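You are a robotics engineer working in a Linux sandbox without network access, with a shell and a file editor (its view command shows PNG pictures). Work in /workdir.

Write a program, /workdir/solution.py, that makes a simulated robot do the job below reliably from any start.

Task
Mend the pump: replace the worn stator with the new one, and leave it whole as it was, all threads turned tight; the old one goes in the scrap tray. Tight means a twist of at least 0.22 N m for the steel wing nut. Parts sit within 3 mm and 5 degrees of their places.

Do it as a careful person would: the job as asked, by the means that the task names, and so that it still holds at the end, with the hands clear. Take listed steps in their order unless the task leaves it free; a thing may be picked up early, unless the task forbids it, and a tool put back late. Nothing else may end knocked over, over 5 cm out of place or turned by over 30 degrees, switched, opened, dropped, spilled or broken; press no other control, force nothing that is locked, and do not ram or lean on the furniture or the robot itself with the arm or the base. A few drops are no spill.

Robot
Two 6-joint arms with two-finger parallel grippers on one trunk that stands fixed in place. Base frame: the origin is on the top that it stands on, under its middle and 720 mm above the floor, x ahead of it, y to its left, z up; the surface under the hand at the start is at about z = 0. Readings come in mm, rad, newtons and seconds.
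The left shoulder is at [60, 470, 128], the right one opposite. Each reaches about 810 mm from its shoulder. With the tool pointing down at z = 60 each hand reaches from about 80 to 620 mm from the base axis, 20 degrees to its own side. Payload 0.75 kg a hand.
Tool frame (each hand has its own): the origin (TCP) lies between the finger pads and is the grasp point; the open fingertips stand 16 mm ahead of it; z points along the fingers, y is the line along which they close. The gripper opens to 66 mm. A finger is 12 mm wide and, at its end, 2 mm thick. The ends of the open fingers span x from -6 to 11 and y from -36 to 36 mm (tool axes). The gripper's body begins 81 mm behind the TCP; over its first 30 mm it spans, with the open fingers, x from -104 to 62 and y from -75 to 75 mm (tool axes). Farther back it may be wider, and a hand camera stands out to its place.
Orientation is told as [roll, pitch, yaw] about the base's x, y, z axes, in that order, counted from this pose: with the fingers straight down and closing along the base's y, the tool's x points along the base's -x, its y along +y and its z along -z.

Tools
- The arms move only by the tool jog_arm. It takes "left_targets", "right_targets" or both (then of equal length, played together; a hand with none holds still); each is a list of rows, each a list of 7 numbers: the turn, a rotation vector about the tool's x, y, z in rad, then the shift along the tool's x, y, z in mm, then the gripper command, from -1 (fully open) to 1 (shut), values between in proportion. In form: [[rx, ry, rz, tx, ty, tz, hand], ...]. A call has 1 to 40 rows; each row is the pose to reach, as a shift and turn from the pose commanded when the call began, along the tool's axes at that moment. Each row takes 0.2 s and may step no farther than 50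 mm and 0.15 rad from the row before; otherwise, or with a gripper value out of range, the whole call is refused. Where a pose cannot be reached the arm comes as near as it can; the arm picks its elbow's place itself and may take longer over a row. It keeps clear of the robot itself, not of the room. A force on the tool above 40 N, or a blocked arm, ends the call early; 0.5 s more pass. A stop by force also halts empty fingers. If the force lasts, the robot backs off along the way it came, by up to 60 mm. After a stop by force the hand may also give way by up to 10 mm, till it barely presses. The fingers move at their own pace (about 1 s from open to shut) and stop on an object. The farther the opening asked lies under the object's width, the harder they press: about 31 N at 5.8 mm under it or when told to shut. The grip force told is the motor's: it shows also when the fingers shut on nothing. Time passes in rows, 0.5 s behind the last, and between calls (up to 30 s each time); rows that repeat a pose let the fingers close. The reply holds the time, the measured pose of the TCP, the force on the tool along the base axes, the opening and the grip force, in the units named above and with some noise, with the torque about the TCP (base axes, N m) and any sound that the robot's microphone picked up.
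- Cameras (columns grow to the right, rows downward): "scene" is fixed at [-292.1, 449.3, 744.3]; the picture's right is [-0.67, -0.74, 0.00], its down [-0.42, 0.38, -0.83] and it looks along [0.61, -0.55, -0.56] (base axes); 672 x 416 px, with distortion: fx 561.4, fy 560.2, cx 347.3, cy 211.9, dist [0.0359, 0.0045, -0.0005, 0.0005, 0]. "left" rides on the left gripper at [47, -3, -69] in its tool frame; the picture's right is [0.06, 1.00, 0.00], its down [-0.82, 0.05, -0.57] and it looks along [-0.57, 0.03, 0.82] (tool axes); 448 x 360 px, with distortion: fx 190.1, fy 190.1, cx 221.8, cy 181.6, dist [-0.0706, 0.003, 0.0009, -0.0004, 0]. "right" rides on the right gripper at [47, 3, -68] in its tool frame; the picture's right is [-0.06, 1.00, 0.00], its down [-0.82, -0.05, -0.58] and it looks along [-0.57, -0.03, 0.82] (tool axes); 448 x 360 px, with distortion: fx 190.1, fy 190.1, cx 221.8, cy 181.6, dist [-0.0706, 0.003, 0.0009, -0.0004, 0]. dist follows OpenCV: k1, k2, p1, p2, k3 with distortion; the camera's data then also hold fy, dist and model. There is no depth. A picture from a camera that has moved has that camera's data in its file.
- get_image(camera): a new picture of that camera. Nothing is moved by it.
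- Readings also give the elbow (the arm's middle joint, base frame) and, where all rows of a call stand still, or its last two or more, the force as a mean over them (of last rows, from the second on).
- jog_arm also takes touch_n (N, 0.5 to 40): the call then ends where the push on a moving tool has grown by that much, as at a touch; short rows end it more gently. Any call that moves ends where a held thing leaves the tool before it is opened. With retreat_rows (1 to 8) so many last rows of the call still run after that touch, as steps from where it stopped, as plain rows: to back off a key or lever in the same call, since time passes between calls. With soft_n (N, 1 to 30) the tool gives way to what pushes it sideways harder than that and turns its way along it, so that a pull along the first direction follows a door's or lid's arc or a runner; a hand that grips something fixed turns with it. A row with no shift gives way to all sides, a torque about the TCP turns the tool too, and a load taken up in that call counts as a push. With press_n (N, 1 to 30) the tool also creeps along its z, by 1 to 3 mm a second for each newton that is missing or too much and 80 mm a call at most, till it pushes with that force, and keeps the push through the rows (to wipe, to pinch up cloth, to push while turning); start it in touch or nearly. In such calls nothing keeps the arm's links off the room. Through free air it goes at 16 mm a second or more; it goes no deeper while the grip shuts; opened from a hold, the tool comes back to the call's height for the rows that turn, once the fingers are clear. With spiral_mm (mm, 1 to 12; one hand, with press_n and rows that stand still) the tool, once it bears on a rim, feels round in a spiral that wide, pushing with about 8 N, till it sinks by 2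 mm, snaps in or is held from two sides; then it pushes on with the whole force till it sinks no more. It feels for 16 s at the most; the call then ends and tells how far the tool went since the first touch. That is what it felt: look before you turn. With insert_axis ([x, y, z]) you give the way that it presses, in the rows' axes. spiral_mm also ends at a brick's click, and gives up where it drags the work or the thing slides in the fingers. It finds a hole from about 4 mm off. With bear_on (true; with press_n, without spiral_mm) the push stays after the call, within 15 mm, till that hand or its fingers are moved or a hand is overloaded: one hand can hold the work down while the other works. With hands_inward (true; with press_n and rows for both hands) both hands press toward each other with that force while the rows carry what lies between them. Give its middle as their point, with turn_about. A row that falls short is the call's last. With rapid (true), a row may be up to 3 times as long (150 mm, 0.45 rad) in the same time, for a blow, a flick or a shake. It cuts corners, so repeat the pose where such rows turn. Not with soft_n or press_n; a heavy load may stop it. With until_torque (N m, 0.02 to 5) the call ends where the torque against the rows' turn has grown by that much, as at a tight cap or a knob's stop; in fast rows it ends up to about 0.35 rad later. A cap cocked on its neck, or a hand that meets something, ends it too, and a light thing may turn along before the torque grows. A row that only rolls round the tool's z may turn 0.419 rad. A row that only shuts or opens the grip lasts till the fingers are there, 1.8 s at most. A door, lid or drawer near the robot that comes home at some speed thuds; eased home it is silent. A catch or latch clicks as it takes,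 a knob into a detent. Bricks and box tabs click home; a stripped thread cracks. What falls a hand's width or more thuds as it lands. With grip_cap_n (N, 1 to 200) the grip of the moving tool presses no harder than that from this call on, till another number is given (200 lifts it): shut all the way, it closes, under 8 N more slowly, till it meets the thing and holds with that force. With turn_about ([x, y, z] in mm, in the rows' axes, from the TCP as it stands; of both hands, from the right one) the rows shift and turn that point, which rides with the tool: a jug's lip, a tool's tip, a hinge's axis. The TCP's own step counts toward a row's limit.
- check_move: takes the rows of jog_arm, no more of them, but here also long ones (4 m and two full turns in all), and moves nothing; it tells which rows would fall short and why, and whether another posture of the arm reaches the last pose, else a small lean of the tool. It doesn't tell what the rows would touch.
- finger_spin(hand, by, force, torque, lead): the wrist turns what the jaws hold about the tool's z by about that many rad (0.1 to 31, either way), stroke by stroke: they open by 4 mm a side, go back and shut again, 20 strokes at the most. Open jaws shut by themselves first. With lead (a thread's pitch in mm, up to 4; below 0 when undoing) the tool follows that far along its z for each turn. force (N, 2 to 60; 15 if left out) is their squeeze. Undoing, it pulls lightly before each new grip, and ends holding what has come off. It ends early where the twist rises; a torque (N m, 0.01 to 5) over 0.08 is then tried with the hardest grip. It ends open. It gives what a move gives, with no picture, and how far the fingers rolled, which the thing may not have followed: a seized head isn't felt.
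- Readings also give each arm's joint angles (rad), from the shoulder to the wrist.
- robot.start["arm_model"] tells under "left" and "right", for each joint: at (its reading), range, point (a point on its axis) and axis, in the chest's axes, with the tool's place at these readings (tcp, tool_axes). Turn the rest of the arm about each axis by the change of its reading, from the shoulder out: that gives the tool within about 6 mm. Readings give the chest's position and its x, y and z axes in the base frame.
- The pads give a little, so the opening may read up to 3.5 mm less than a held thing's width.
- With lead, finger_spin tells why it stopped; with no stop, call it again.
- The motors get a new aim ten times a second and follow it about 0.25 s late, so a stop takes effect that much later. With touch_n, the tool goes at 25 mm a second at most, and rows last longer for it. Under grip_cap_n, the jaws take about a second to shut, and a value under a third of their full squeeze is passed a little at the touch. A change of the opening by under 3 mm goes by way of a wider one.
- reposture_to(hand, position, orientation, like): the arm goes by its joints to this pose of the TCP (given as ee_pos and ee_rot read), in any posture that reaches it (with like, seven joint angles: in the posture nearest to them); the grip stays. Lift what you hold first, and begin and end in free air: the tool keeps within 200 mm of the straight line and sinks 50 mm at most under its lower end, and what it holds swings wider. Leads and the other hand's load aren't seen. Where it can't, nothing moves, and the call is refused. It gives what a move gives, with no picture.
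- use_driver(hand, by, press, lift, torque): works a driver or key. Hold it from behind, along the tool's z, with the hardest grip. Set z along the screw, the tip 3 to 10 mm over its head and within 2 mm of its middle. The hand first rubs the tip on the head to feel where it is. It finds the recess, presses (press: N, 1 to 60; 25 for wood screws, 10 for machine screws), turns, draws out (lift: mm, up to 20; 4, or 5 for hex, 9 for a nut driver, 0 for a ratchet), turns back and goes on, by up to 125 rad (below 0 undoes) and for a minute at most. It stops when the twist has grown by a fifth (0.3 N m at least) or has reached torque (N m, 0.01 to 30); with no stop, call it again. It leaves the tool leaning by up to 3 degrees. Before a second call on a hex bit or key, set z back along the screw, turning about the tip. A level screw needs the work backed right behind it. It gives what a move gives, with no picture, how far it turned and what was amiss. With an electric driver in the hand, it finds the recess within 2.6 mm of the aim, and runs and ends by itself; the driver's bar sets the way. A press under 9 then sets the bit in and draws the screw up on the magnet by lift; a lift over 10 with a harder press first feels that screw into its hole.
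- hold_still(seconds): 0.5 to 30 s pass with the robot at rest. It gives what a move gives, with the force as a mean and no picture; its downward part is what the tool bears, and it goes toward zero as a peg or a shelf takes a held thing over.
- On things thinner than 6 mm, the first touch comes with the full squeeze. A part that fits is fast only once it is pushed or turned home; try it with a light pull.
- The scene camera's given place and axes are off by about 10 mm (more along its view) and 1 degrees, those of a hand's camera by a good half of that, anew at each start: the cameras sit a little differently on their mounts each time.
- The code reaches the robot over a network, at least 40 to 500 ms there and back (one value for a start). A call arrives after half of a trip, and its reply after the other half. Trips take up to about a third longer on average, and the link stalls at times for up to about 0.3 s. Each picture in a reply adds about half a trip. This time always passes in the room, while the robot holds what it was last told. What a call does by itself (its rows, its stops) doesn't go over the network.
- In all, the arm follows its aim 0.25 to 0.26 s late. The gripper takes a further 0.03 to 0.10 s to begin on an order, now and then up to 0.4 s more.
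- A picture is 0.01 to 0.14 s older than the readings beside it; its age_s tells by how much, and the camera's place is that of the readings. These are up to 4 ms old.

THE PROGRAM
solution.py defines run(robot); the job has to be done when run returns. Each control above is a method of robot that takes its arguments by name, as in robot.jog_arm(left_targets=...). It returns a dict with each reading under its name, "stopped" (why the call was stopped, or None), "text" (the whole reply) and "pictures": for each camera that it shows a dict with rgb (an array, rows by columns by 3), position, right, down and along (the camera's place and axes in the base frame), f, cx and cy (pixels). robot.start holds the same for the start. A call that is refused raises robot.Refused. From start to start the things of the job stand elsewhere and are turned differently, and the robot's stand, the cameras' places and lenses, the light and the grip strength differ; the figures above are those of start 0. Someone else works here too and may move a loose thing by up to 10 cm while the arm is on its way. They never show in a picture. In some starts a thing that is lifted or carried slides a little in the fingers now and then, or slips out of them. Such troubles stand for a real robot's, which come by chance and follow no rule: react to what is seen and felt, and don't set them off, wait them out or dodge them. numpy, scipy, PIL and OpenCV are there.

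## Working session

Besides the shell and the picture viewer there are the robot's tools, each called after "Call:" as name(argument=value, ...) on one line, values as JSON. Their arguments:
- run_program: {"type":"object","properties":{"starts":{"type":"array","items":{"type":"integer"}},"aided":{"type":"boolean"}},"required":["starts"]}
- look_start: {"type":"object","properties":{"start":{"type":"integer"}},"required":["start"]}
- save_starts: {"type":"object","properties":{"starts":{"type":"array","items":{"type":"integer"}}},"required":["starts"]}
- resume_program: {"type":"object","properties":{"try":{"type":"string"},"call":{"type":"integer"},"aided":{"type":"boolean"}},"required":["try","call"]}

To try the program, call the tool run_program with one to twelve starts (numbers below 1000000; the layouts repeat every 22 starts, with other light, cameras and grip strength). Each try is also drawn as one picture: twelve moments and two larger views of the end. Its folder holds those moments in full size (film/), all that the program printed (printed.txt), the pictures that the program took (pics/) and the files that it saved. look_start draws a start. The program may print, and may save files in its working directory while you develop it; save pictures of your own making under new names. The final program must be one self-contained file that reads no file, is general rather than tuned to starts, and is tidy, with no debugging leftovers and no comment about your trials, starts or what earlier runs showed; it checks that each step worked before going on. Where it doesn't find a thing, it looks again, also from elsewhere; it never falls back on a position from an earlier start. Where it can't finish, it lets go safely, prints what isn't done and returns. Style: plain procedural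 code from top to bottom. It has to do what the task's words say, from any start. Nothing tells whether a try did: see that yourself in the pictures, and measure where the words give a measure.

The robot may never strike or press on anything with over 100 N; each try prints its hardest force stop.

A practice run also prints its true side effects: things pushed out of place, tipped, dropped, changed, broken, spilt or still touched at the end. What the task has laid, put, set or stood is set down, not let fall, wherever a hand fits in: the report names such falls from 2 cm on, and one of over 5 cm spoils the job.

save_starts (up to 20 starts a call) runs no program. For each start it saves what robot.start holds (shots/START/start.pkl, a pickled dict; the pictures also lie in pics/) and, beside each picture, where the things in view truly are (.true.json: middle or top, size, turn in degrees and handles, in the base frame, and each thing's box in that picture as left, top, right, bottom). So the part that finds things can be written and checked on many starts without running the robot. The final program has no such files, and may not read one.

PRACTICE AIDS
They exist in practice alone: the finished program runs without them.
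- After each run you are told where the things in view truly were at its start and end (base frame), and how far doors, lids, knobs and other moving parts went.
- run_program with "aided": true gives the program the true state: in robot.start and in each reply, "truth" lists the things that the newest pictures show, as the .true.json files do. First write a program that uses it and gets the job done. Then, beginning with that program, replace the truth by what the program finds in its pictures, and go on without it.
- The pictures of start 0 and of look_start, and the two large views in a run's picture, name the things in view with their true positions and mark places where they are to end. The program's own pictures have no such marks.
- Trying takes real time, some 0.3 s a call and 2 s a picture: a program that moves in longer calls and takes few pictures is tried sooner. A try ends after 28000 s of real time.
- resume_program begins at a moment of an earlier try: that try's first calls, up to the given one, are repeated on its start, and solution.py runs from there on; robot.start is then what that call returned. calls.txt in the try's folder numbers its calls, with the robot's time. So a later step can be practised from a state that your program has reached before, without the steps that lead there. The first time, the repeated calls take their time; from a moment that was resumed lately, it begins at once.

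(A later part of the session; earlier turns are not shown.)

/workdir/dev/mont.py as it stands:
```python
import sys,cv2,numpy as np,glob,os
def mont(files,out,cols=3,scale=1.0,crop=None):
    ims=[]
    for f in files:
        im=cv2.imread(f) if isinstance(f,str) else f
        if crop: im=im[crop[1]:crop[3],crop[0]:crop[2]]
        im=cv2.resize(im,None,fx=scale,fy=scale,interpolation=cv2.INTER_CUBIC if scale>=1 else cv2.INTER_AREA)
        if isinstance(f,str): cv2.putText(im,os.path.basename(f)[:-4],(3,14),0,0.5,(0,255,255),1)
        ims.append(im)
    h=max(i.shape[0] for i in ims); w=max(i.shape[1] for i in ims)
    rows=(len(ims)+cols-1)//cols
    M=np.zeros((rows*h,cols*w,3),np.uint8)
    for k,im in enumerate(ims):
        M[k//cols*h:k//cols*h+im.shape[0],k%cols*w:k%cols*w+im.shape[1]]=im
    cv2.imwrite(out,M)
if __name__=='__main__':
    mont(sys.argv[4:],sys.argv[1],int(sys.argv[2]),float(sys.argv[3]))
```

View /tmp/a.png

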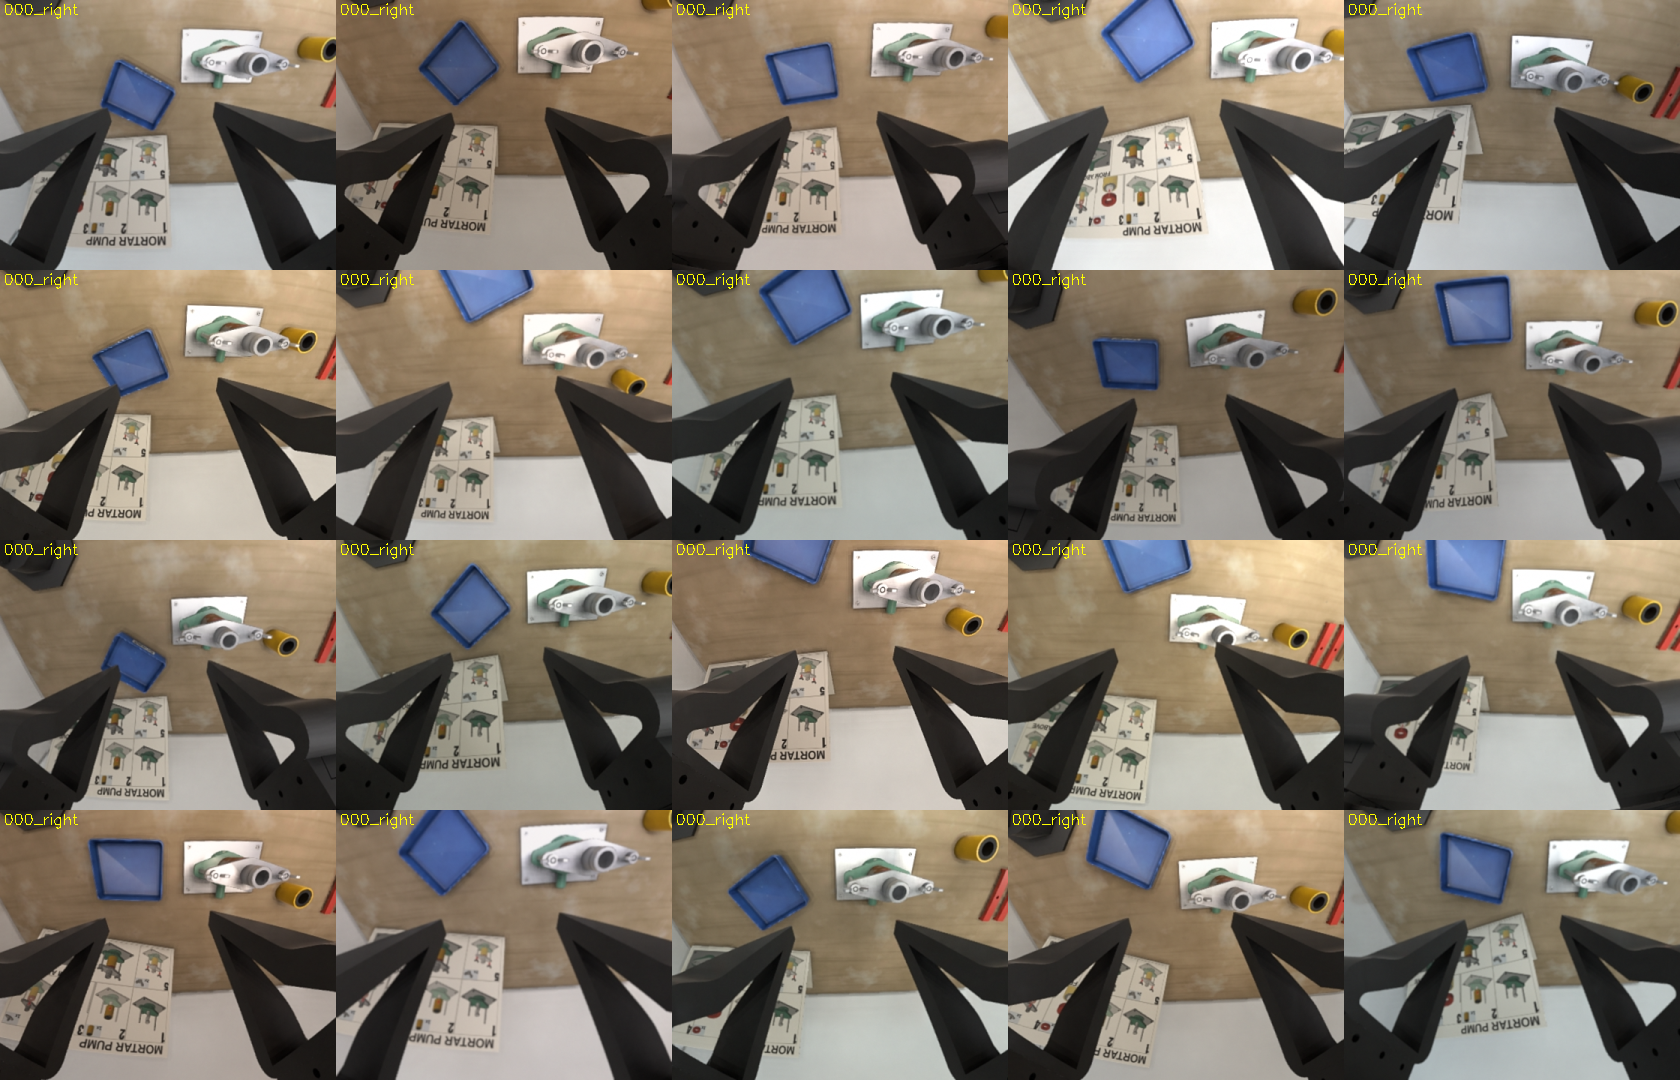

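```bash
cd /workdir; mkdir -p src; cat > src/a_geom.py <<'EOF'
import cv2
import numpy as np
from scipy.spatial.transform import Rotation

# ---------------------------------------------------------------- geometry

DOWN = np.diag([-1.0, 1.0, -1.0])       # tool axes with the fingers straight down
UP = np.array([0.0, 0.0, 1.0])


def frame(axes=np.eye(3), place=(0, 0, 0)):
    pose = np.eye(4)
    pose[:3, :3] = axes
    pose[:3, 3] = place
    return pose


def shift(x=0.0, y=0.0, z=0.0):
    return frame(place=(x, y, z))


def turn(vector):
    return frame(Rotation.from_rotvec(vector).as_matrix())


def spin(angle):
    return turn([0.0, 0.0, angle])


def twist(q):
    """The pose for a rotation vector followed by a shift."""
    return frame(Rotation.from_rotvec(q[:3]).as_matrix(), q[3:6])


def untwist(pose):
    return np.r_[Rotation.from_matrix(pose[:3, :3]).as_rotvec(), pose[:3, 3]]


def inverse(pose):
    return frame(pose[:3, :3].T, -pose[:3, :3].T @ pose[:3, 3])


def carry(pose, points):
    return np.asarray(points, float) @ pose[:3, :3].T + pose[:3, 3]


def length(vector):
    return float(np.linalg.norm(vector))


def wrap(angle, period=2 * np.pi):
    return (angle + period / 2) % period - period / 2


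def project(picture, points):
    """Pixels of points given in the camera's frame."""
    depth = np.maximum(points[:, 2], 1.0)
    x, y = points[:, 0] / depth, points[:, 1] / depth
    k1, k2, p1, p2, k3 = picture["dist"]
    r2 = np.minimum(x * x + y * y, 3.5)
    gain = 1 + r2 * (k1 + r2 * (k2 + r2 * k3))
    u = x * gain + 2 * p1 * x * y + p2 * (r2 + 2 * x * x)
    v = y * gain + 2 * p2 * x * y + p1 * (r2 + 2 * y * y)
    return np.c_[picture["f"] * u + picture["cx"], picture["fy"] * v + picture["cy"]]


def rays(picture, pixels):
    """Directions, in the camera's frame, that pixels look along."""
    pixels = np.asarray(pixels, float).reshape(-1, 2)
    scale = np.array([picture["f"], picture["fy"]])
    flat = (pixels - [picture["cx"], picture["cy"]]) / scale
    for _ in range(12):
        flat = flat + (pixels - project(picture, 10 * np.c_[flat, np.ones(len(flat))])) / scale
    return np.c_[flat, np.ones(len(flat))]


def on_plane(picture, camera, pixels, height):
    """Where pixels meet the level plane at that height."""
    ways = rays(picture, pixels) @ camera[:3, :3].T
    reach = (height - camera[2, 3]) / np.minimum(ways[:, 2], -1e-3)
    return camera[:3, 3] + ways * reach[:, None]


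def told_camera(picture):
    axes = np.array([picture["right"], picture["down"], picture["along"]], float).T
    return frame(Rotation.from_matrix(axes).as_matrix(), picture["position"])
EOF
cat > src/b_shapes.py <<'EOF'
# ---------------------------------------------------------------- shapes
# A shape holds sample points on its edges with their tangents, upright barrels (whose outline
# depends on the view) and convex solids that hide what lies behind them.

SKIN = 0.25     # solids are shrunk by this much, so that they do not hide their own edges


def shape(edges=(), barrels=(), solids=()):
    return {"edges": np.vstack([np.zeros((0, 6)), *edges]), "barrels": list(barrels),
            "solids": list(solids)}


def joined(*shapes):
    return shape([s["edges"] for s in shapes], [b for s in shapes for b in s["barrels"]],
                 [b for s in shapes for b in s["solids"]])


def line(a, b, count):
    a, b = np.array(a, float), np.array(b, float)
    along = (np.arange(count)[:, None] + 0.5) / count
    return np.c_[a + along * (b - a), np.tile((b - a) / length(b - a), (count, 1))]


def circle(radius, z, count, x=0.0, y=0.0):
    a = (np.arange(count) + 0.5) * 2 * np.pi / count
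    return np.c_[x + radius * np.cos(a), y + radius * np.sin(a), z + 0 * a,
                 -np.sin(a), np.cos(a), 0 * a]


def outline(corners, z, counts):
    ends = zip(corners, np.roll(corners, -1, axis=0), counts)
    return np.vstack([line([*a, z], [*b, z], n) for a, b, n in ends if n])


def prism(corners, z0, z1, pose=np.eye(4)):
    """The faces of a convex upright prism whose corners run anticlockwise."""
    corners = np.array(corners, float)
    sides = np.roll(corners, -1, axis=0) - corners
    normals = np.c_[sides[:, 1], -sides[:, 0]] / np.linalg.norm(sides, axis=1)[:, None]
    faces = np.c_[normals, np.zeros(len(corners)), np.sum(normals * corners, axis=1)]
    faces = np.vstack([faces, [0, 0, 1, z1], [0, 0, -1, -z0]])
    normals = faces[:, :3] @ pose[:3, :3].T
    return np.c_[normals, faces[:, 3] + normals @ pose[:3, 3] - SKIN]


def drum(radius, z0, z1, x=0.0, y=0.0, sides=20):
    return prism(circle(radius, 0, sides, x, y)[:, :2], z0, z1)


def rectangle(x, y):
    return np.array([[x, -y], [x, y], [-x, y], [-x, -y]], float)


def lozenge(waist, waist_run, tip, reach):
    """The outline of a two-bolt flange that lies along y."""
    half = np.array([[tip, -reach], [waist, -waist_run], [waist, waist_run], [tip, reach]], float)
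    return np.vstack([half, -half])
EOF
cat > src/d_fit.py <<'EOF'
# ---------------------------------------------------------------- fitting shapes to pictures

def hidden(points, eye, solids):
    """Which points have one of the solids between them and the eye."""
    covered = np.zeros(len(points), bool)
    for faces in solids:
        start = points @ faces[:, :3].T - faces[:, 3]
        slope = (eye @ faces[:, :3].T - faces[:, 3]) - start
        cut = -start / np.where(np.abs(slope) < 1e-9, 1e-9, slope)
        enter = np.where(slope < 0, cut, 0.0).max(axis=1)
        leave = np.where(slope >= 0, cut, 1.0).min(axis=1)
        covered |= np.maximum(enter, 0.0) < np.minimum(leave, 1.0)
    return covered


def edges_from(body, eye):
    """All edge samples of a shape, with its barrels' outlines as seen from the eye."""
    edges = [body["edges"]]
    for x, y, radius, z0, z1, count in body["barrels"]:
        bearing = np.arctan2(eye[1] - y, eye[0] - x)
        half = np.arccos(min(radius / max(np.hypot(eye[0] - x, eye[1] - y), 1e-6), 1.0))
        for a in (bearing - half, bearing + half):
            u, v = x + radius * np.cos(a), y + radius * np.sin(a)
            edges.append(line([u, v, z0], [u, v, z1], count))
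    return np.vstack(edges)


def in_sight(picture, scene):
    """For each (shape, pose in the camera's frame) of the scene, the edge samples in view."""
    height, width = picture["rgb"].shape[:2]
    backs = [inverse(pose) for _, pose in scene]
    seen = []
    for (body, pose), back in zip(scene, backs):
        edges = edges_from(body, back[:3, 3])
        points = carry(pose, edges[:, :3])
        pixels = project(picture, points)
        keep = (points[:, 2] > 20) & np.all((pixels > 3) & (pixels < [width - 4, height - 4]), axis=1)
        if "blind" in picture and body.get("masked", True):
            u, v = pixels[keep].round().astype(int).T
            keep[keep] = ~picture["blind"][v, u]
        for (other, _), to_other in zip(scene, backs):
            keep[keep] = ~hidden(carry(to_other, points[keep]), to_other[:3, 3], other["solids"])
        seen.append(edges[keep])
    return seen


def pixels_of(picture, scene, seen, ahead=0.0):
    points = [carry(pose, e[:, :3] + ahead * e[:, 3:]) for (_, pose), e in zip(scene, seen)]
    return project(picture, np.vstack(points))


def normals_of(picture, scene, seen, pixels):
    along = pixels_of(picture, scene, seen, 0.1) - pixels
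    along /= np.maximum(np.linalg.norm(along, axis=1), 1e-9)[:, None]
    return np.c_[-along[:, 1], along[:, 0]]


def tones(picture):
    """The picture's colours, scaled so that an edge counts alike in dim and bright light."""
    if "tones" not in picture:
        image = np.sqrt(picture["rgb"].astype(np.float32) + 8)
        image *= 100 / np.median(image[:len(image) // 2])
        grey = image.mean(axis=2, keepdims=True)
        picture["tones"] = cv2.GaussianBlur(grey + 1.6 * (image - grey), (0, 0), 0.5)
    return picture["tones"]


def contrast_across(picture, pixels, normals, steps):
    """How sharply the colour changes at these steps along each sample's normal."""
    grid = np.r_[steps[0] - 0.5, steps, steps[-1] + 0.5]
    line_of = pixels[:, None] + grid[None, :, None] * normals[:, None]
    along = np.c_[normals[:, 1], -normals[:, 0]][:, None]
    profile = 0
    for aside in (-1.2, -0.4, 0.4, 1.2):
        spots = (line_of + aside * along).astype(np.float32)
        profile = profile + cv2.remap(tones(picture), spots, None, cv2.INTER_CUBIC,
                                      borderMode=cv2.BORDER_REPLICATE) / 4
    return np.linalg.norm(profile[:, 2:] - profile[:, :-2], axis=2) / np.sqrt(3)


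def nearest_edges(picture, pixels, normals, reach):
    """The offset of the likeliest picture edge from each sample, and a weight for it."""
    span = np.ceil(2 * reach + 1)
    steps = np.arange(-span, span + 0.1, 0.5)
    sharp = contrast_across(picture, pixels, normals, steps)
    before, here, after = sharp[:, :-2], sharp[:, 1:-1], sharp[:, 2:]
    peak = (here > before) & (here >= after) & (here > 1.2)
    offsets = steps[1:-1] + 0.25 * (before - after) / np.minimum(before - 2 * here + after, -1e-6) * peak
    worth = peak * here / (here + 5.0)
    best = np.argmax(worth * np.exp(-0.5 * (offsets / reach) ** 2), axis=1)
    rows = np.arange(len(pixels))
    return offsets[rows, best], worth[rows, best]


def fit(pictures, scenes_at, spread, reaches=(4, 3, 2, 1.5, 1, 1), start=None):
    """Finds the q for which the shapes of scenes_at(q), one scene a picture, lie on the edges.

    spread is how far each entry of q is expected from zero. Returns q and, for each shape of the
    first picture, how many samples are in view and what share of them lies on an edge."""
    spread = np.asarray(spread, float)
    q = np.zeros(len(spread)) if start is None else np.array(start, float)
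    nudges = np.diag(spread * 1e-3)
    for reach in reaches:
        scenes = scenes_at(q)
        nudged = [scenes_at(q + nudge) for nudge in nudges]
        slopes, offsets, worths, counts = [], [], [], []
        for k, (picture, scene) in enumerate(zip(pictures, scenes)):
            seen = in_sight(picture, scene)
            counts.append([len(e) for e in seen])
            if not sum(counts[-1]):
                continue
            pixels = pixels_of(picture, scene, seen)
            normals = normals_of(picture, scene, seen, pixels)
            offset, worth = nearest_edges(picture, pixels, normals, reach)
            slopes.append(np.array([np.sum((pixels_of(picture, other[k], seen) - pixels) * normals, axis=1)
                                    for other in nudged]).T * 1e3)
            offsets.append(offset)
            worths.append(worth)
        if not sum(counts[0]):
            return q, [(0, 0.0)] * len(counts[0])
        slope, offset, worth = np.vstack(slopes), np.concatenate(offsets), np.concatenate(worths)
        step = np.zeros(len(q))
        for width in (reach, 0.7 * reach, 0.5 * reach, 0.5 * reach):
            weight = worth / (1 + ((offset - slope @ step) / width) ** 2) ** 2 / max(reach, 1.0) ** 2
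            step = np.linalg.solve((slope.T * weight) @ slope + np.eye(len(q)),
                                   (slope.T * weight) @ offset - q / spread)
        q = q + step * spread
    match = np.minimum(worth / 0.5, 1.0) * np.exp(-0.5 * ((offset - slope @ step) / 0.7) ** 2)
    pieces = np.split(match, np.cumsum(counts[0]))[:-1]
    return q, [(len(piece), float(piece.mean()) if len(piece) else 0.0) for piece in pieces]
EOF
cat > dev/lib.py <<'EOF'
import glob,os,pickle,sys,json
for _f in sorted(glob.glob('/workdir/src/*.py')):
    exec(compile(open(_f).read(),_f,'exec'))
np.set_printoptions(suppress=True,precision=2,linewidth=200)
sys.path.insert(0,'/workdir/dev')
from mont import mont
def draw(picture,scene,scale=3,crop=None,cols=((0,0,255),(255,0,0),(0,160,0),(255,0,255),(0,200,200),(255,255,0),(0,128,255))):
    im=cv2.resize(picture['rgb'][:,:,::-1].copy(),None,fx=scale,fy=scale,interpolation=cv2.INTER_CUBIC)
    seen=in_sight(picture,scene); allp=[]
    for k,((b,T),e) in enumerate(zip(scene,seen)):
        if not len(e): continue
        px=project(picture,carry(T,e[:,:3])); allp.append(px)
        for u,v in (px+0.5)*scale-0.5: cv2.circle(im,(int(round(u*16)),int(round(v*16))),16,cols[k%len(cols)],-1,cv2.LINE_AA,4)
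    if crop and allp:
        a=np.vstack(allp); c=(a.min(0)+a.max(0))/2*scale
        w,h=crop; x0=int(np.clip(c[0]-w/2,0,im.shape[1]-w)); y0=int(np.clip(c[1]-h/2,0,im.shape[0]-h))
        im=im[y0:y0+h,x0:x0+w]
    return im
EOF
cat > solution.py <<'EOF'
import numpy as np, pickle
from scipy.spatial.transform import Rotation as Rot
R0=np.diag([-1.,1.,-1.])
def pose(r,h):
    return np.array(r[h+'_ee_pos'],float), Rot.from_euler('xyz',r[h+'_ee_rot']).as_matrix()@R0
def run(robot):
    st={'r':robot.start}
    P=np.array([t for t in robot.start['truth'] if t['name']=='worn stator'][0]['centre'])*[1,1,0]
    cmd={h:pose(robot.start,h) for h in ('left','right')}
    log=[]
    def go(h,p,R,g=-1,hold=2):
        p0,Rc=cmd[h]
        d=Rc.T@(np.array(p,float)-p0); w=Rot.from_matrix(Rc.T@R).as_rotvec()
        n=int(max(np.linalg.norm(d)/30,np.linalg.norm(w)/0.12))+1
        rows=[list(w*k/n)+list(d*k/n)+[g] for k in range(1,n+1)]
        rows+= [rows[-1]]*hold
        r=robot.jog_arm(**{h+'_targets':rows})
        cmd[h]=(np.array(p,float),R)
        st['r']=r
        return r
    def ori(roll,pitch,yaw): return Rot.from_euler('xyz',np.radians([roll,pitch,yaw])).as_matrix()@R0
    def snap(c):
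        r=robot.get_image(camera=c)
        log.append(dict(hand=c,reply=dict(st['r']),pic=r['pictures'][c],cmd=cmd[c],P=P))
    go('right',[260,-330,300],ori(0,0,0))
    go('left',[260,300,300],ori(0,0,0))
    for h,s in (('left',1),('right',-1)):
        for g in (-1,-0.5,0,0.5,1):
            go(h,[260,s*300,200],ori(0,0,0),g,5); snap(h)
        go(h,[260,s*250,260],ori(0,0,0))
        for yaw in (0,-40,-80,-120,-160,-120,-80,-40,0,40):
            go(h,P+[0,s*62,215],ori(0,0,s*yaw)); snap(h)
        for p,pitch,yaw in (([0,30,215],0,0),([-20,30,215],-20,-40),([0,20,230],-30,-65),([0,120,200],-20,-90),([-60,130,150],-40,-65),([-100,130,150],-45,-45),([-100,160,80],-30,-50),([-130,90,120],0,-30),([-130,90,220],0,-30),([60,130,220],0,-100),([60,170,130],-20,-100)):
            go(h,P+np.array(p)*[1,s,1],ori(0,pitch,s*yaw)); snap(h)
        go(h,[260,s*300,300],ori(0,0,0))
    pickle.dump(dict(log=log,start=dict(robot.start)),open('log.pkl','wb'))
EOF
```

```text
(no output)
```

Call:
run_program(starts=[0,2,3,4,5,9], aided=true)

```text
start 0: the program ran to its end; ended at 135 s after 110 calls; force stops 0; side effects: none; picture: runs/005_start0/film.png
truly, at the start (base frame, mm): new stator middle [370.0, 200.0, 36.0], turned -101.0 degrees; pump seal ring middle [277.0, 0.0, 122.0], turned -90.0 degrees; pump outlet flange middle [277.0, 0.0, 153.0], turned -90.0 degrees; steel wing nut middle [277.0, 62.0, 151.0], turned -90.0 degrees; steel wing nut middle [277.0, -62.0, 151.0], turned -90.0 degrees; worn stator middle [277.0, 0.0, 80.0], turned -90.0 degrees; scrap tray top [219.0, -249.0, 4.0], turned -120.0 degrees; scrap tray middle [219.0, -249.0, 20.0], turned -120.0 degrees; mould yoke middle [325.0, 369.0, 9.0], turned -90.0 degrees
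truly, at the end (base frame, mm): new stator middle [370.0, 200.0, 36.0], turned -101.0 degrees; pump seal ring middle [277.0, 0.0, 122.0], turned -90.0 degrees; pump outlet flange middle [277.0, 0.0, 153.0], turned -90.0 degrees; steel wing nut middle [277.0, 62.0, 151.0], turned -90.0 degrees; steel wing nut middle [277.0, -62.0, 151.0], turned -90.0 degrees; worn stator middle [277.0, 0.0, 80.0], turned -90.0 degrees; scrap tray top [219.0, -249.0, 4.0], turned -120.0 degrees; scrap tray middle [219.0, -249.0, 20.0], turned -120.0 degrees; mould yoke middle [325.0, 369.0, 9.0], turned -90.0 degrees; mould yoke middle [325.0, 425.0, 9.0], turned -90.0 degrees; pump leaflet middle [537.0, -417.0, 133.0], turned -88.0 degrees

start 2: the program ran to its end; ended at 147 s after 110 calls; force stops 0; side effects: none; picture: runs/005_start2/film.png
truly, at the start (base frame, mm): new stator middle [167.0, 153.0, 36.0], turned -101.0 degrees; pump outlet flange middle [277.0, -50.0, 153.0], turned -90.0 degrees; steel wing nut middle [277.0, 12.0, 151.0], turned -90.0 degrees; steel wing nut middle [277.0, -112.0, 151.0], turned -90.0 degrees; worn stator middle [277.0, -50.0, 80.0], turned -90.0 degrees; scrap tray top [315.0, -291.0, 4.0], turned -54.0 degrees; mould partition middle [328.0, 479.0, 29.0], turned -90.0 degrees; mould partition middle [328.0, 437.0, 29.0], turned -90.0 degrees; mould partition middle [328.0, 521.0, 29.0], turned -90.0 degrees; mould partition middle [242.0, 479.0, 29.0], turned -90.0 degrees; mould partition middle [242.0, 437.0, 29.0], turned -90.0 degrees; mould partition middle [242.0, 521.0, 29.0], turned -90.0 degrees; mould partition middle [328.0, 563.0, 29.0], turned -90.0 degrees; mould partition middle [242.0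, 563.0, 29.0], turned -90.0 degrees; mould yoke middle [325.0, 375.0, 9.0], turned -90.0 degrees; scrap tray middle [315.0, -291.0, 20.0], turned -54.0 degrees
truly, at the end (base frame, mm): new stator middle [167.0, 153.0, 36.0], turned -101.0 degrees; pump seal ring middle [277.0, -50.0, 122.0], turned -90.0 degrees; pump outlet flange middle [277.0, -50.0, 153.0], turned -90.0 degrees; steel wing nut middle [277.0, 12.0, 151.0], turned -90.0 degrees; steel wing nut middle [277.0, -112.0, 151.0], turned -90.0 degrees; worn stator middle [277.0, -50.0, 80.0], turned -90.0 degrees; scrap tray top [315.0, -291.0, 4.0], turned -54.0 degrees; scrap tray middle [315.0, -291.0, 20.0], turned -54.0 degrees; mould yoke middle [325.0, 319.0, 9.0], turned -90.0 degrees; mould partition middle [242.0, 437.0, 29.0], turned -90.0 degrees; mould yoke middle [325.0, 375.0, 9.0], turned -90.0 degrees; mould partition middle [328.0, 437.0, 29.0], turned -90.0 degrees; mould partition middle [242.0, 479.0, 29.0], turned -90.0 degrees; mould partition middle [242.0, 521.0, 29.0], turned -90.0 degrees; mould partition middle [328.0, 521.0, 29.0], turned -90.0 degrees; mould partition middle [242.0, 563.0, 29.0], turned -90.0 degrees

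start 3: the program ran to its end; ended at 152 s after 110 calls; force stops 0; side effects: none; picture: runs/005_start3/film.png
truly, at the start (base frame, mm): new stator middle [214.0, 215.0, 36.0], turned -106.0 degrees; pump seal ring middle [277.0, 0.0, 122.0], turned -90.0 degrees; pump outlet flange middle [277.0, 0.0, 153.0], turned -90.0 degrees; steel wing nut middle [277.0, 62.0, 151.0], turned -90.0 degrees; steel wing nut middle [277.0, -62.0, 151.0], turned -90.0 degrees; worn stator middle [277.0, 0.0, 80.0], turned -90.0 degrees; scrap tray top [323.0, -268.0, 4.0], turned -84.0 degrees; scrap tray middle [323.0, -268.0, 20.0], turned -84.0 degrees; mould yoke middle [325.0, 369.0, 9.0], turned -90.0 degrees; pump leaflet middle [602.0, -398.0, 133.0], turned -86.0 degrees
truly, at the end (base frame, mm): new stator middle [214.0, 215.0, 36.0], turned -106.0 degrees; pump seal ring middle [277.0, 0.0, 122.0], turned -90.0 degrees; pump outlet flange middle [277.0, 0.0, 153.0], turned -90.0 degrees; steel wing nut middle [277.0, 62.0, 151.0], turned -90.0 degrees; steel wing nut middle [277.0, -62.0, 151.0], turned -90.0 degrees; worn stator middle [277.0, 0.0, 80.0], turned -90.0 degrees; scrap tray top [323.0, -268.0, 4.0], turned -84.0 degrees; scrap tray middle [323.0, -268.0, 20.0], turned -84.0 degrees; mould yoke middle [325.0, 369.0, 9.0], turned -90.0 degrees; pump leaflet middle [602.0, -398.0, 133.0], turned -86.0 degrees

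start 4: the program ran to its end; ended at 130 s after 110 calls; force stops 0; side effects: none; picture: runs/005_start4/film.png
truly, at the start (base frame, mm): new stator middle [262.0, 150.0, 36.0], turned -81.0 degrees; pump seal ring middle [277.0, -50.0, 122.0], turned -90.0 degrees; pump outlet flange middle [277.0, -50.0, 153.0], turned -90.0 degrees; steel wing nut middle [277.0, 12.0, 151.0], turned -90.0 degrees; steel wing nut middle [277.0, -112.0, 151.0], turned -90.0 degrees; worn stator middle [277.0, -50.0, 80.0], turned -90.0 degrees; scrap tray top [232.0, -282.0, 4.0], turned -64.0 degrees; mould partition middle [328.0, 479.0, 29.0], turned -90.0 degrees; mould partition middle [328.0, 437.0, 29.0], turned -90.0 degrees; mould partition middle [328.0, 521.0, 29.0], turned -90.0 degrees; mould partition middle [242.0, 479.0, 29.0], turned -90.0 degrees; mould partition middle [242.0, 437.0, 29.0], turned -90.0 degrees; mould partition middle [242.0, 521.0, 29.0], turned -90.0 degrees; mould partition middle [328.0, 563.0, 29.0], turned -90.0 degrees; mould partition middle [242.0, 563.0, 29.0], turned -90.0 degrees; mould yoke middle [325.0, 375.0, 9.0], turned -90.0 degrees
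truly, at the end (base frame, mm): new stator middle [262.0, 150.0, 36.0], turned -81.0 degrees; pump seal ring middle [277.0, -50.0, 122.0], turned -90.0 degrees; pump outlet flange middle [277.0, -50.0, 153.0], turned -90.0 degrees; steel wing nut middle [277.0, 12.0, 151.0], turned -90.0 degrees; steel wing nut middle [277.0, -112.0, 151.0], turned -90.0 degrees; worn stator middle [277.0, -50.0, 80.0], turned -90.0 degrees; scrap tray top [232.0, -282.0, 4.0], turned -64.0 degrees; scrap tray middle [232.0, -282.0, 20.0], turned -64.0 degrees; mould yoke middle [325.0, 319.0, 9.0], turned -90.0 degrees; mould partition middle [242.0, 437.0, 29.0], turned -90.0 degrees; mould yoke middle [325.0, 375.0, 9.0], turned -90.0 degrees; mould partition middle [328.0, 437.0, 29.0], turned -90.0 degrees; mould partition middle [242.0, 479.0, 29.0], turned -90.0 degrees; mould partition middle [328.0, 479.0, 29.0], turned -90.0 degrees; mould partition middle [242.0, 521.0, 29.0], turned -90.0 degrees; mould partition middle [328.0, 521.0, 29.0], turned -90.0 degrees

start 5: the program ran to its end; ended at 162 s after 110 calls; force stops 0; side effects: none; picture: runs/005_start5/film.png
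truly, at the start (base frame, mm): new stator middle [313.0, 222.0, 36.0], turned -106.0 degrees; pump seal ring middle [277.0, 0.0, 122.0], turned -90.0 degrees; pump outlet flange middle [277.0, 0.0, 153.0], turned -90.0 degrees; steel wing nut middle [277.0, 62.0, 151.0], turned -90.0 degrees; steel wing nut middle [277.0, -62.0, 151.0], turned -90.0 degrees; worn stator middle [277.0, 0.0, 80.0], turned -90.0 degrees; scrap tray top [291.0, -244.0, 4.0], turned -79.0 degrees; scrap tray middle [291.0, -244.0, 20.0], turned -79.0 degrees; mould yoke middle [325.0, 369.0, 9.0], turned -90.0 degrees
truly, at the end (base frame, mm): new stator middle [313.0, 222.0, 36.0], turned -106.0 degrees; pump seal ring middle [277.0, 0.0, 122.0], turned -90.0 degrees; pump outlet flange middle [277.0, 0.0, 153.0], turned -90.0 degrees; steel wing nut middle [277.0, 62.0, 151.0], turned -90.0 degrees; steel wing nut middle [277.0, -62.0, 151.0], turned -90.0 degrees; worn stator middle [277.0, 0.0, 80.0], turned -90.0 degrees; scrap tray top [291.0, -244.0, 4.0], turned -79.0 degrees; scrap tray middle [291.0, -244.0, 20.0], turned -79.0 degrees; mould yoke middle [325.0, 369.0, 9.0], turned -90.0 degrees; mould yoke middle [325.0, 425.0, 9.0], turned -90.0 degrees; mould partition middle [242.0, 487.0, 29.0], turned -90.0 degrees; pump leaflet middle [506.0, -407.0, 133.0], turned -85.0 degrees; mould partition middle [328.0, 487.0, 29.0], turned -90.0 degrees; mould partition middle [242.0, 529.0, 29.0], turned -90.0 degrees; mould partition middle [328.0, 529.0, 29.0], turned -90.0 degrees; mould partition middle [242.0, 571.0, 29.0], turned -90.0 degrees

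start 9: the program ran to its end; ended at 145 s after 110 calls; force stops 0; side effects: none; picture: runs/005_start9/film.png
truly, at the start (base frame, mm): new stator middle [206.0, 192.0, 36.0], turned -68.0 degrees; pump seal ring middle [277.0, 0.0, 122.0], turned -90.0 degrees; pump outlet flange middle [277.0, 0.0, 153.0], turned -90.0 degrees; steel wing nut middle [277.0, 62.0, 151.0], turned -90.0 degrees; steel wing nut middle [277.0, -62.0, 151.0], turned -90.0 degrees; worn stator middle [277.0, 0.0, 80.0], turned -90.0 degrees; scrap tray top [302.0, -259.0, 4.0], turned -101.0 degrees; scrap tray middle [302.0, -259.0, 20.0], turned -101.0 degrees; mould yoke middle [325.0, 369.0, 9.0], turned -90.0 degrees
truly, at the end (base frame, mm): new stator middle [206.0, 192.0, 36.0], turned -68.0 degrees; pump seal ring middle [277.0, 0.0, 122.0], turned -90.0 degrees; pump outlet flange middle [277.0, 0.0, 153.0], turned -90.0 degrees; steel wing nut middle [277.0, 62.0, 151.0], turned -90.0 degrees; steel wing nut middle [277.0, -62.0, 151.0], turned -90.0 degrees; worn stator middle [277.0, 0.0, 80.0], turned -90.0 degrees; scrap tray top [302.0, -259.0, 4.0], turned -101.0 degrees; scrap tray middle [302.0, -259.0, 20.0], turned -101.0 degrees; mould yoke middle [325.0, 369.0, 9.0], turned -90.0 degrees; mould yoke middle [325.0, 425.0, 9.0], turned -90.0 degrees; mould partition middle [242.0, 487.0, 29.0], turned -90.0 degrees; mould partition middle [328.0, 487.0, 29.0], turned -90.0 degrees; mould partition middle [242.0, 529.0, 29.0], turned -90.0 degrees; mould partition middle [328.0, 529.0, 29.0], turned -90.0 degrees; mould partition middle [242.0, 571.0, 29.0], turned -90.0 degrees; mould partition middle [328.0, 571.0, 29.0],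 turned -90.0 degrees
```

```bash
cd /workdir; cat > dev/geo.py <<'EOF'
exec(open('/workdir/dev/lib.py').read())
G=dict(px=60,py=90,pz=5,sx=48,sy=78,sz=9,sr=4,gw=38,gr=5,gt=10,gy=78,g0=32,g1=44,foot=38,footz=6,rod=4,rod_top=150,
       st=26,ring0=116,fw=26,fr=8,ft=9,fy=75.5,f0=128,f1=140,sp=17,sp2=16,sp_top=179,sp_in=11,hub=8,hub_top=150)
def loz(g,w,r,t,y,z,n): return outline(lozenge(g[w],g[r],g[t],g[y]),z,[n,0,n,n//5,n,0,n,n//5])
def model(g):
    plate=rectangle(g['px'],g['py']); green=lozenge(g['gw'],g['gr'],g['gt'],g['gy']); fl=lozenge(g['fw'],g['fr'],g['ft'],g['fy'])
    e=[outline(plate,g['pz'],[40,28,40,28]),loz(g,'gw','gr','gt','gy',g['g1'],20),loz(g,'gw','gr','gt','gy',g['g0'],20),circle(g['foot'],g['footz'],40),
       circle(g['st'],g['g1'],40),circle(g['st'],g['ring0'],40),loz(g,'fw','fr','ft','fy',g['f0'],20),loz(g,'fw','fr','ft','fy',g['f1'],20),
       circle(g['sp2'],g['sp_top'],30),circle(g['sp_in'],g['sp_top'],24),circle(g['sp'],g['f1'],24)]
    b=[(0,0,g['st'],g['g1'],g['f0'],20),(0,0,g['sp'],g['f1']+2,g['f1']+20,8)]
    s=[prism(plate,0,g['pz']),prism(green,g['g0'],g['g1']),drum(28,0,g['g0']),drum(g['st'],g['g1'],g['f0']),prism(fl,g['f0'],g['f1']),drum(min(g['sp'],g['sp2']),g['f1'],g['sp_top'])]
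    for y in (-62,62):
        b.append((0,y,g['rod'],g['g1']+2,g['f0'],20))
        e+=[circle(g['hub'],g['hub_top'],16,0,y),circle(g['hub'],g['f1'],16,0,y)]
        s+=[drum(g['rod'],g['g1'],g['f0'],0,y,10),drum(g['hub'],g['f1'],g['hub_top'],0,y,12),prism(rectangle(2.5,20)+[0,y],144,163)]
    return shape(e,b,s)
def load(runs):
    out=[]
    for f in sorted(sum([glob.glob(f'/workdir/runs/{r}/log.pkl') for r in runs],[])):
        d=pickle.load(open(f,'rb'))
        for k,l in enumerate(d['log']):
            l['run']=f.split('/')[-2]; l['k']=k; l['arm_model']=d['start']['arm_model']; out.append(l)
    return out
def darkmask(pic):
    g=pic['rgb'].astype(np.float32); m=np.median(g[:150].max(2))
    d=((g.max(2)<0.5*m)&(g.max(2)-g.min(2)<22)).astype(np.uint8)
    n,lab=cv2.connectedComponents(cv2.morphologyEx(d,cv2.MORPH_OPEN,np.ones((5,5))))
    keep=set(lab[-1])|set(lab[250:,0])|set(lab[250:,-1]); keep.discard(0)
    pic['blind']=cv2.dilate(np.isin(lab,list(keep)).astype(np.uint8),np.ones((7,7)))>0
def coarse(pic,scene,span=30,rolls=np.radians([-4,-2,0,2,4])):
    """best camera rotation (rotvec in camera frame) by oriented gradient correlation"""
    t=cv2.GaussianBlur(tones(pic),(0,0),1.0)
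    gx=cv2.Sobel(t,cv2.CV_32F,1,0)/8; gy=cv2.Sobel(t,cv2.CV_32F,0,1)/8
    a,b,c=(gx*gx).sum(2),(gx*gy).sum(2),(gy*gy).sum(2)
    n=a+c+3*2.0**2
    A=np.dstack([(a-c)/n,2*b/n])
    if 'blind' in pic: A[pic['blind']]=0
    seen=in_sight(pic,scene); X=np.vstack([carry(T,e[:,:3]) for (_,T),e in zip(scene,seen)])
    px=pixels_of(pic,scene,seen); nr=normals_of(pic,scene,seen,px); N=np.c_[nr[:,0]**2-nr[:,1]**2,2*nr[:,0]*nr[:,1]]
    st=np.arange(-span,span+1,1.5)/190; best=(-9,None)
    P=lambda w:project(pic,X@turn(w)[:3,:3].T)
    jx=(P([1e-3,0,0])-px)/1e-3; jy=(P([0,1e-3,0])-px)/1e-3
    U,V=[g.ravel() for g in np.meshgrid(st,st)]
    for r in rolls:
        M=(P([0,0,r])[None]+U[:,None,None]*jx+V[:,None,None]*jy).astype(np.float32)
        sc=(cv2.remap(A,M,None,cv2.INTER_LINEAR)*N).sum(2).mean(1); i=sc.argmax()
        if sc[i]>best[0]: best=(sc[i],[U[i],V[i],r])
    return best
EOF
python3 - <<'EOF'
exec(open('/workdir/dev/geo.py').read())
import time
L=[l for l in load(['005_start5']) if l['k']%26>=5]
m=model(G); ims=[]
for l in L[::3][:12]:
    pic=l['pic']; darkmask(pic); C=told_camera(pic); T=inverse(C)@shift(*l['P'])
    t=time.time()
    sc,w=coarse(pic,[(m,T)])
    q,s=fit([pic],lambda q:[[(m,twist(q)@T)]],[.05]*3+[6]*3,start=w+[0,0,0])
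    print(l['k'],round(sc,2),np.degrees(q[:3]),q[3:],s,time.time()-t)
    ims.append(draw(pic,[(m,twist(q)@T)],2,(440,400)))
mont(ims,'/tmp/a.png',4)
EOF
```

```text
5 0.51 [-4.11  0.91  0.88] [-4.14 -0.43 -0.13] [(376, 0.5735661866223563)] 0.5046207904815674
8 0.45 [3.09 1.21 1.5 ] [-1.99  7.78  1.6 ] [(404, 0.6034276513066155)] 0.3988478183746338
11 0.48 [2.1  3.42 2.24] [-8.57  9.98  5.88] [(476, 0.7005725946684089)] 0.44432544708251953
14 0.54 [-3.82 -0.75 -0.5 ] [-6.42 -5.52  5.44] [(359, 0.655697577780637)] 0.5645923614501953
17 0.44 [-1.8   0.29  2.69] [-6.36 -0.72  7.19] [(266, 0.6979177069632415)] 0.3726651668548584
20 0.39 [-2.56 -3.14  1.86] [-9.87  3.96  5.86] [(563, 0.6882400347102927)] 0.7229571342468262
23 0.46 [-3.56  1.37  1.57] [-7.42  0.52  6.53] [(578, 0.6855201000930033)] 0.9000322818756104
31 0.55 [ 0.59 -3.16  3.51] [ 1.19  1.44 -2.1 ] [(367, 0.6308308793670488)] 0.5402076244354248
34 0.56 [ 2.01 -2.28  4.02] [-2.45  7.05 -1.3 ] [(411, 0.6466956053377753)] 0.42952585220336914
37 0.59 [ 0.43 -3.    3.66] [ 0.11  2.1  -2.21] [(427, 0.6168496906854742)] 0.6572930812835693
40 0.65 [ 0.88 -3.56  3.  ] [ 3.99 -1.35  1.55] [(322, 0.624761926681424)] 0.42409491539001465
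43 0.66 [-1.   -2.69  4.3 ] [-0.24 -2.01 -1.13] [(231, 0.709153166534022)] 0.29964232444763184
```

View /tmp/a.png

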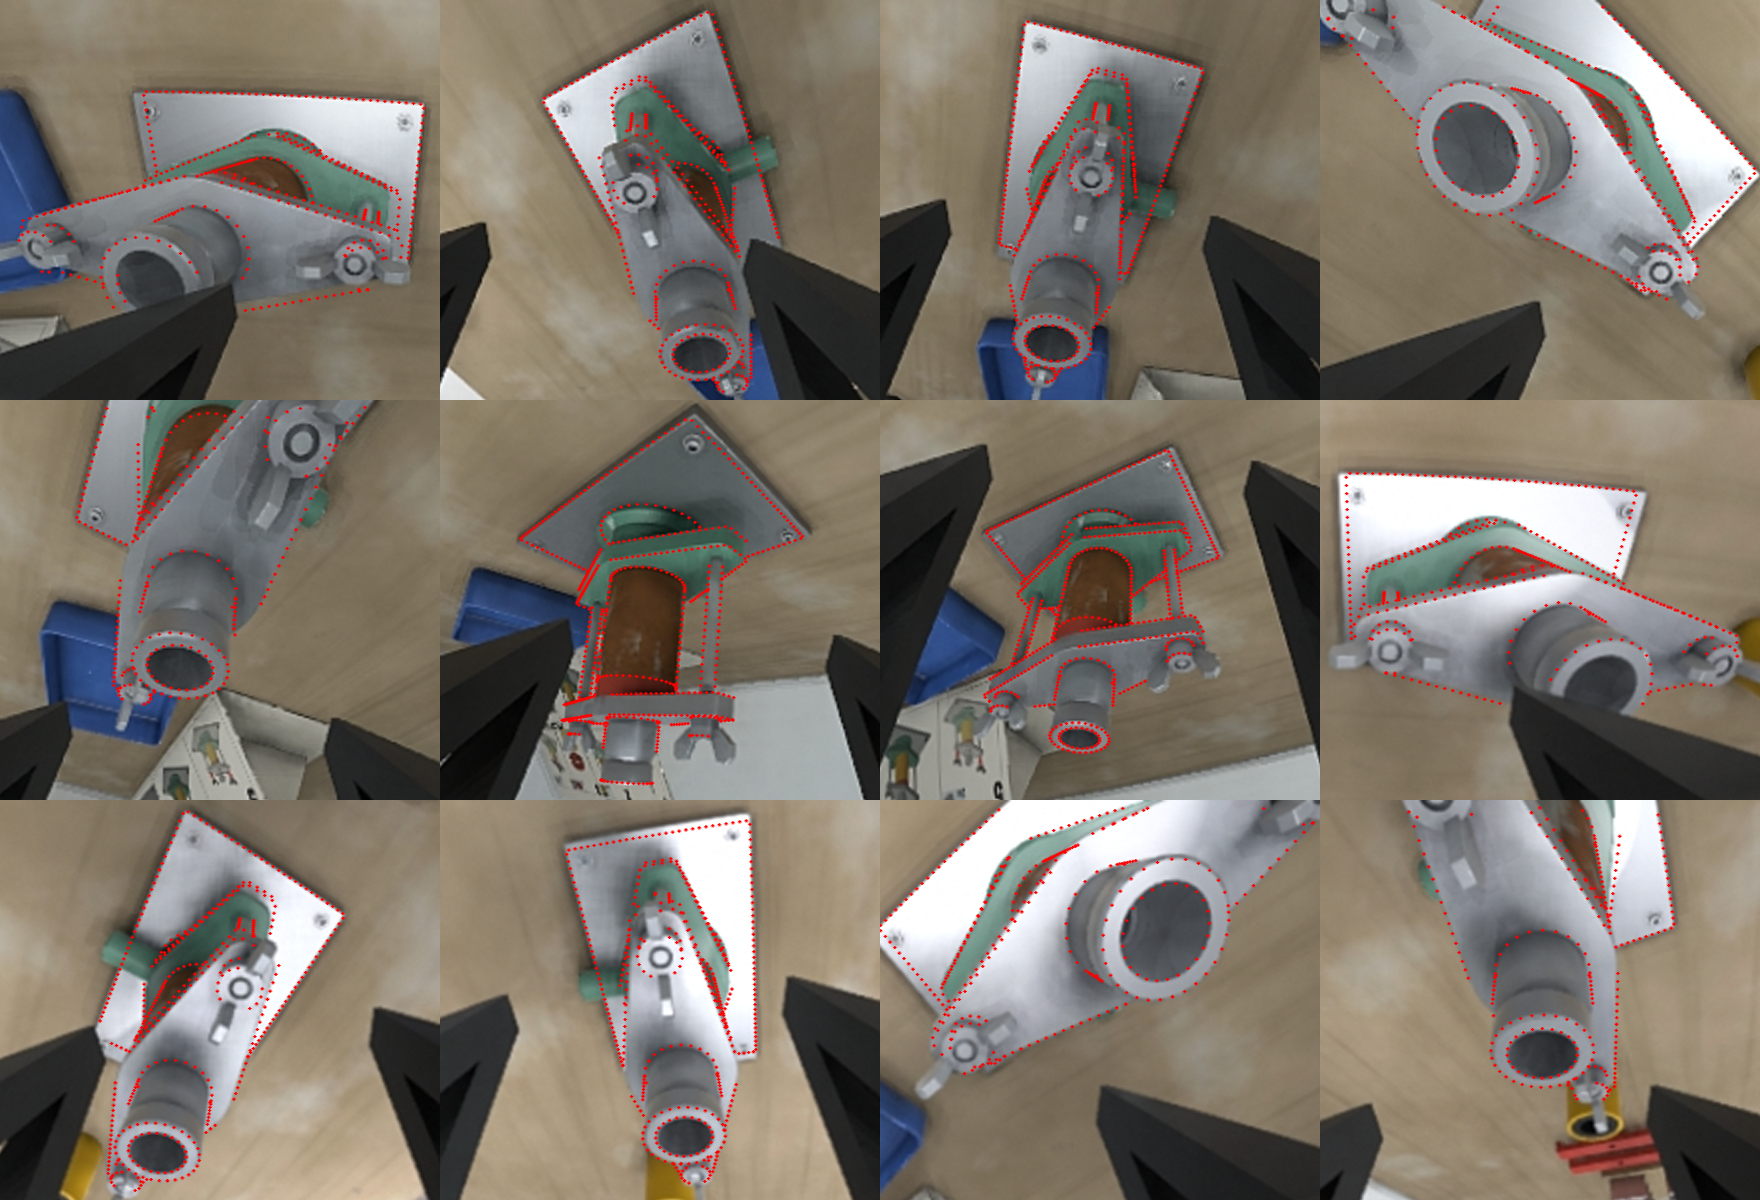

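```bash
cd /workdir; cat >> dev/geo.py <<'EOF'
def keepmask(pic,scene,k=0):
    b,T=scene[k]; eye=inverse(T)[:3,3]; e=edges_from(b,eye); s=in_sight(pic,scene)[k]
    key=lambda a:[hash(r.tobytes()) for r in a]
    S=set(key(s)); return np.array([x in S for x in key(e)])
def ba(L,G,model,free,reaches,intr=False,prior=None,fixpose=False):
    """L: items with pic,T (cam<-body); optional 'others' occluding scene"""
    G=dict(G)
    for reach in reaches:
        m=model(G); ms=[model({**G,f:G[f]+0.01}) for f in free]
        nf=len(free); H=np.eye(nf)*0.05; b=np.zeros(nf); keep=[]; tot=[]
        for l in L:
            pic,T=l['pic'],l['T']; eye=inverse(T)[:3,3]
            km=keepmask(pic,[(m,T)]+l.get('others',[])); e=edges_from(m,eye)[km]
            if km.sum()<8: keep.append(None); continue
            P=lambda e,T,p=pic:project(p,carry(T,e[:,:3]))
            px=P(e,T); nr=normals_of(pic,[(m,T)],[e],px)
            off,w=nearest_edges(pic,px,nr,reach)
            D=lambda p,h:((p-px)*nr).sum(1)/h
            Jg=np.array([D(P(edges_from(mm,eye)[km],T),0.01) for mm in ms]).T
            Jp=np.array([D(P(e,T@twist(np.eye(6)[i]*h)),h) for i,h in enumerate([1e-5]*3+[1e-3]*3)]).T
            w=w/(1+(off/(0.7*reach))**2)**2
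            sg=np.array(l.get('sig',[.05]*3+[10]*3))
            Hpp=(Jp.T*w)@Jp+np.diag(1/sg**2); Hgp=(Jg.T*w)@Jp; bp=(Jp.T*w)@off
            Hi=np.linalg.inv(Hpp)
            H+=(Jg.T*w)@Jg-Hgp@Hi@Hgp.T; b+=(Jg.T*w)@off-Hgp@Hi@bp
            keep.append((Hi,Hgp,bp)); tot.append(np.abs(off)); l['res']=np.median(np.abs(off))
        dg=np.linalg.solve(H,b)
        for f,d in zip(free,dg): G[f]+=d
        for l,k in zip(L,keep):
            if k: l['T']=l['T']@twist(k[0]@(k[2]-k[1].T@dg))
        print(reach,'median res',np.median(np.concatenate(tot)).round(3),'max step',np.abs(dg).max().round(3))
    return G
EOF
cat > /tmp/ba1.py <<'EOF'
exec(open('/workdir/dev/geo.py').read())
L=[l for l in load(['005_start*']) if l['k']%26>=5]
def init(L,G):
    m=model(G)
    for l in L:
        pic=l['pic']; darkmask(pic); C=told_camera(pic); T=inverse(C)@shift(*l['P'])
        sc,w=coarse(pic,[(m,T)])
        q,s=fit([pic],lambda q:[[(m,twist(q)@T)]],[.05]*3+[6]*3,start=w+[0,0,0])
        l['T']=twist(q)@T; l['s']=s[0]; l['q']=q
S=L[::4]
G.update(py=93,px=60)
init(S,G)
free=[k for k in G if k not in ('sx','sy','sz','sr','rod_top','g1','f1','gr','fr')]
G=ba(S,G,model,free,[4,4,3,3,2,2,1.5,1.5])
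print({k:round(float(v),2) for k,v in G.items()})
init(S,G)
G=ba(S,G,model,free,[2,1.5,1.5,1,1,1,1])
print({k:round(float(v),2) for k,v in G.items()})
pickle.dump(G,open('/workdir/dev/G.pkl','wb'))
m=model(G)
print([round(l['s'][1],2) for l in S])
mont([draw(l['pic'],[(m,l['T'])],3,(600,600)) for l in [S[i] for i in (4,9,13,14,25,35)]],'/tmp/a.png',3)
EOF
time python3 /tmp/ba1.py
```

```text
4 median res 0.514 max step 1.733
4 median res 0.409 max step 0.709
3 median res 0.35 max step 0.319
3 median res 0.315 max step 0.179
2 median res 0.292 max step 0.183
2 median res 0.276 max step 0.111
1.5 median res 0.264 max step 0.096
1.5 median res 0.255 max step 0.062
{'px': 59.44, 'py': 94.35, 'pz': 7.41, 'sx': 48.0, 'sy': 78.0, 'sz': 9.0, 'sr': 4.0, 'gw': 36.14, 'gr': 5.0, 'gt': 12.11, 'gy': 75.47, 'g0': 33.14, 'g1': 44.0, 'foot': 39.69, 'footz': 8.64, 'rod': 3.93, 'rod_top': 150.0, 'st': 25.67, 'ring0': 116.33, 'fw': 25.1, 'fr': 8.0, 'ft': 8.59, 'fy': 75.2, 'f0': 128.49, 'f1': 140.0, 'sp': 15.85, 'sp2': 15.51, 'sp_top': 178.69, 'sp_in': 10.65, 'hub': 7.9, 'hub_top': 151.19}
2 median res 0.273 max step 0.06
1.5 median res 0.277 max step 0.059
1.5 median res 0.277 max step 0.025
1 median res 0.273 max step 0.037
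1 median res 0.268 max step 0.031
1 median res 0.265 max step 0.026
1 median res 0.265 max step 0.023
{'px': 59.43, 'py': 94.36, 'pz': 7.49, 'sx': 48.0, 'sy': 78.0, 'sz': 9.0, 'sr': 4.0, 'gw': 36.01, 'gr': 5.0, 'gt': 12.04, 'gy': 75.41, 'g0': 33.06, 'g1': 44.0, 'foot': 39.67, 'footz': 8.61, 'rod': 3.95, 'rod_top': 150.0, 'st': 25.63, 'ring0': 116.38, 'fw': 25.09, 'fr': 8.0, 'ft': 8.59, 'fy': 75.15, 'f0': 128.52, 'f1': 140.0, 'sp': 15.81, 'sp2': 15.47, 'sp_top': 178.79, 'sp_in': 10.6, 'hub': 7.9, 'hub_top': 151.23}
[0.8, 0.78, 0.8, 0.77, 0.78, 0.76, 0.81, 0.64, 0.43, 0.83, 0.87, 0.75, 0.76, 0.74, 0.72, 0.72, 0.86, 0.79, 0.78, 0.78, 0.86, 0.79, 0.73, 0.77, 0.77, 0.67, 0.69, 0.71, 0.87, 0.78, 0.81, 0.86, 0.3, 0.29, 0.44, 0.38, 0.78, 0.8, 0.77, 0.43, 0.77, 0.4, 0.85, 0.81, 0.86, 0.82, 0.84, 0.8, 0.78, 0.82, 0.77, 0.81, 0.83, 0.51, 0.53, 0.46, 0.55, 0.82, 0.85, 0.79, 0.33, 0.78, 0.82]
real	2m1.796s
user	1m32.138s
sys	0m5.807s
```

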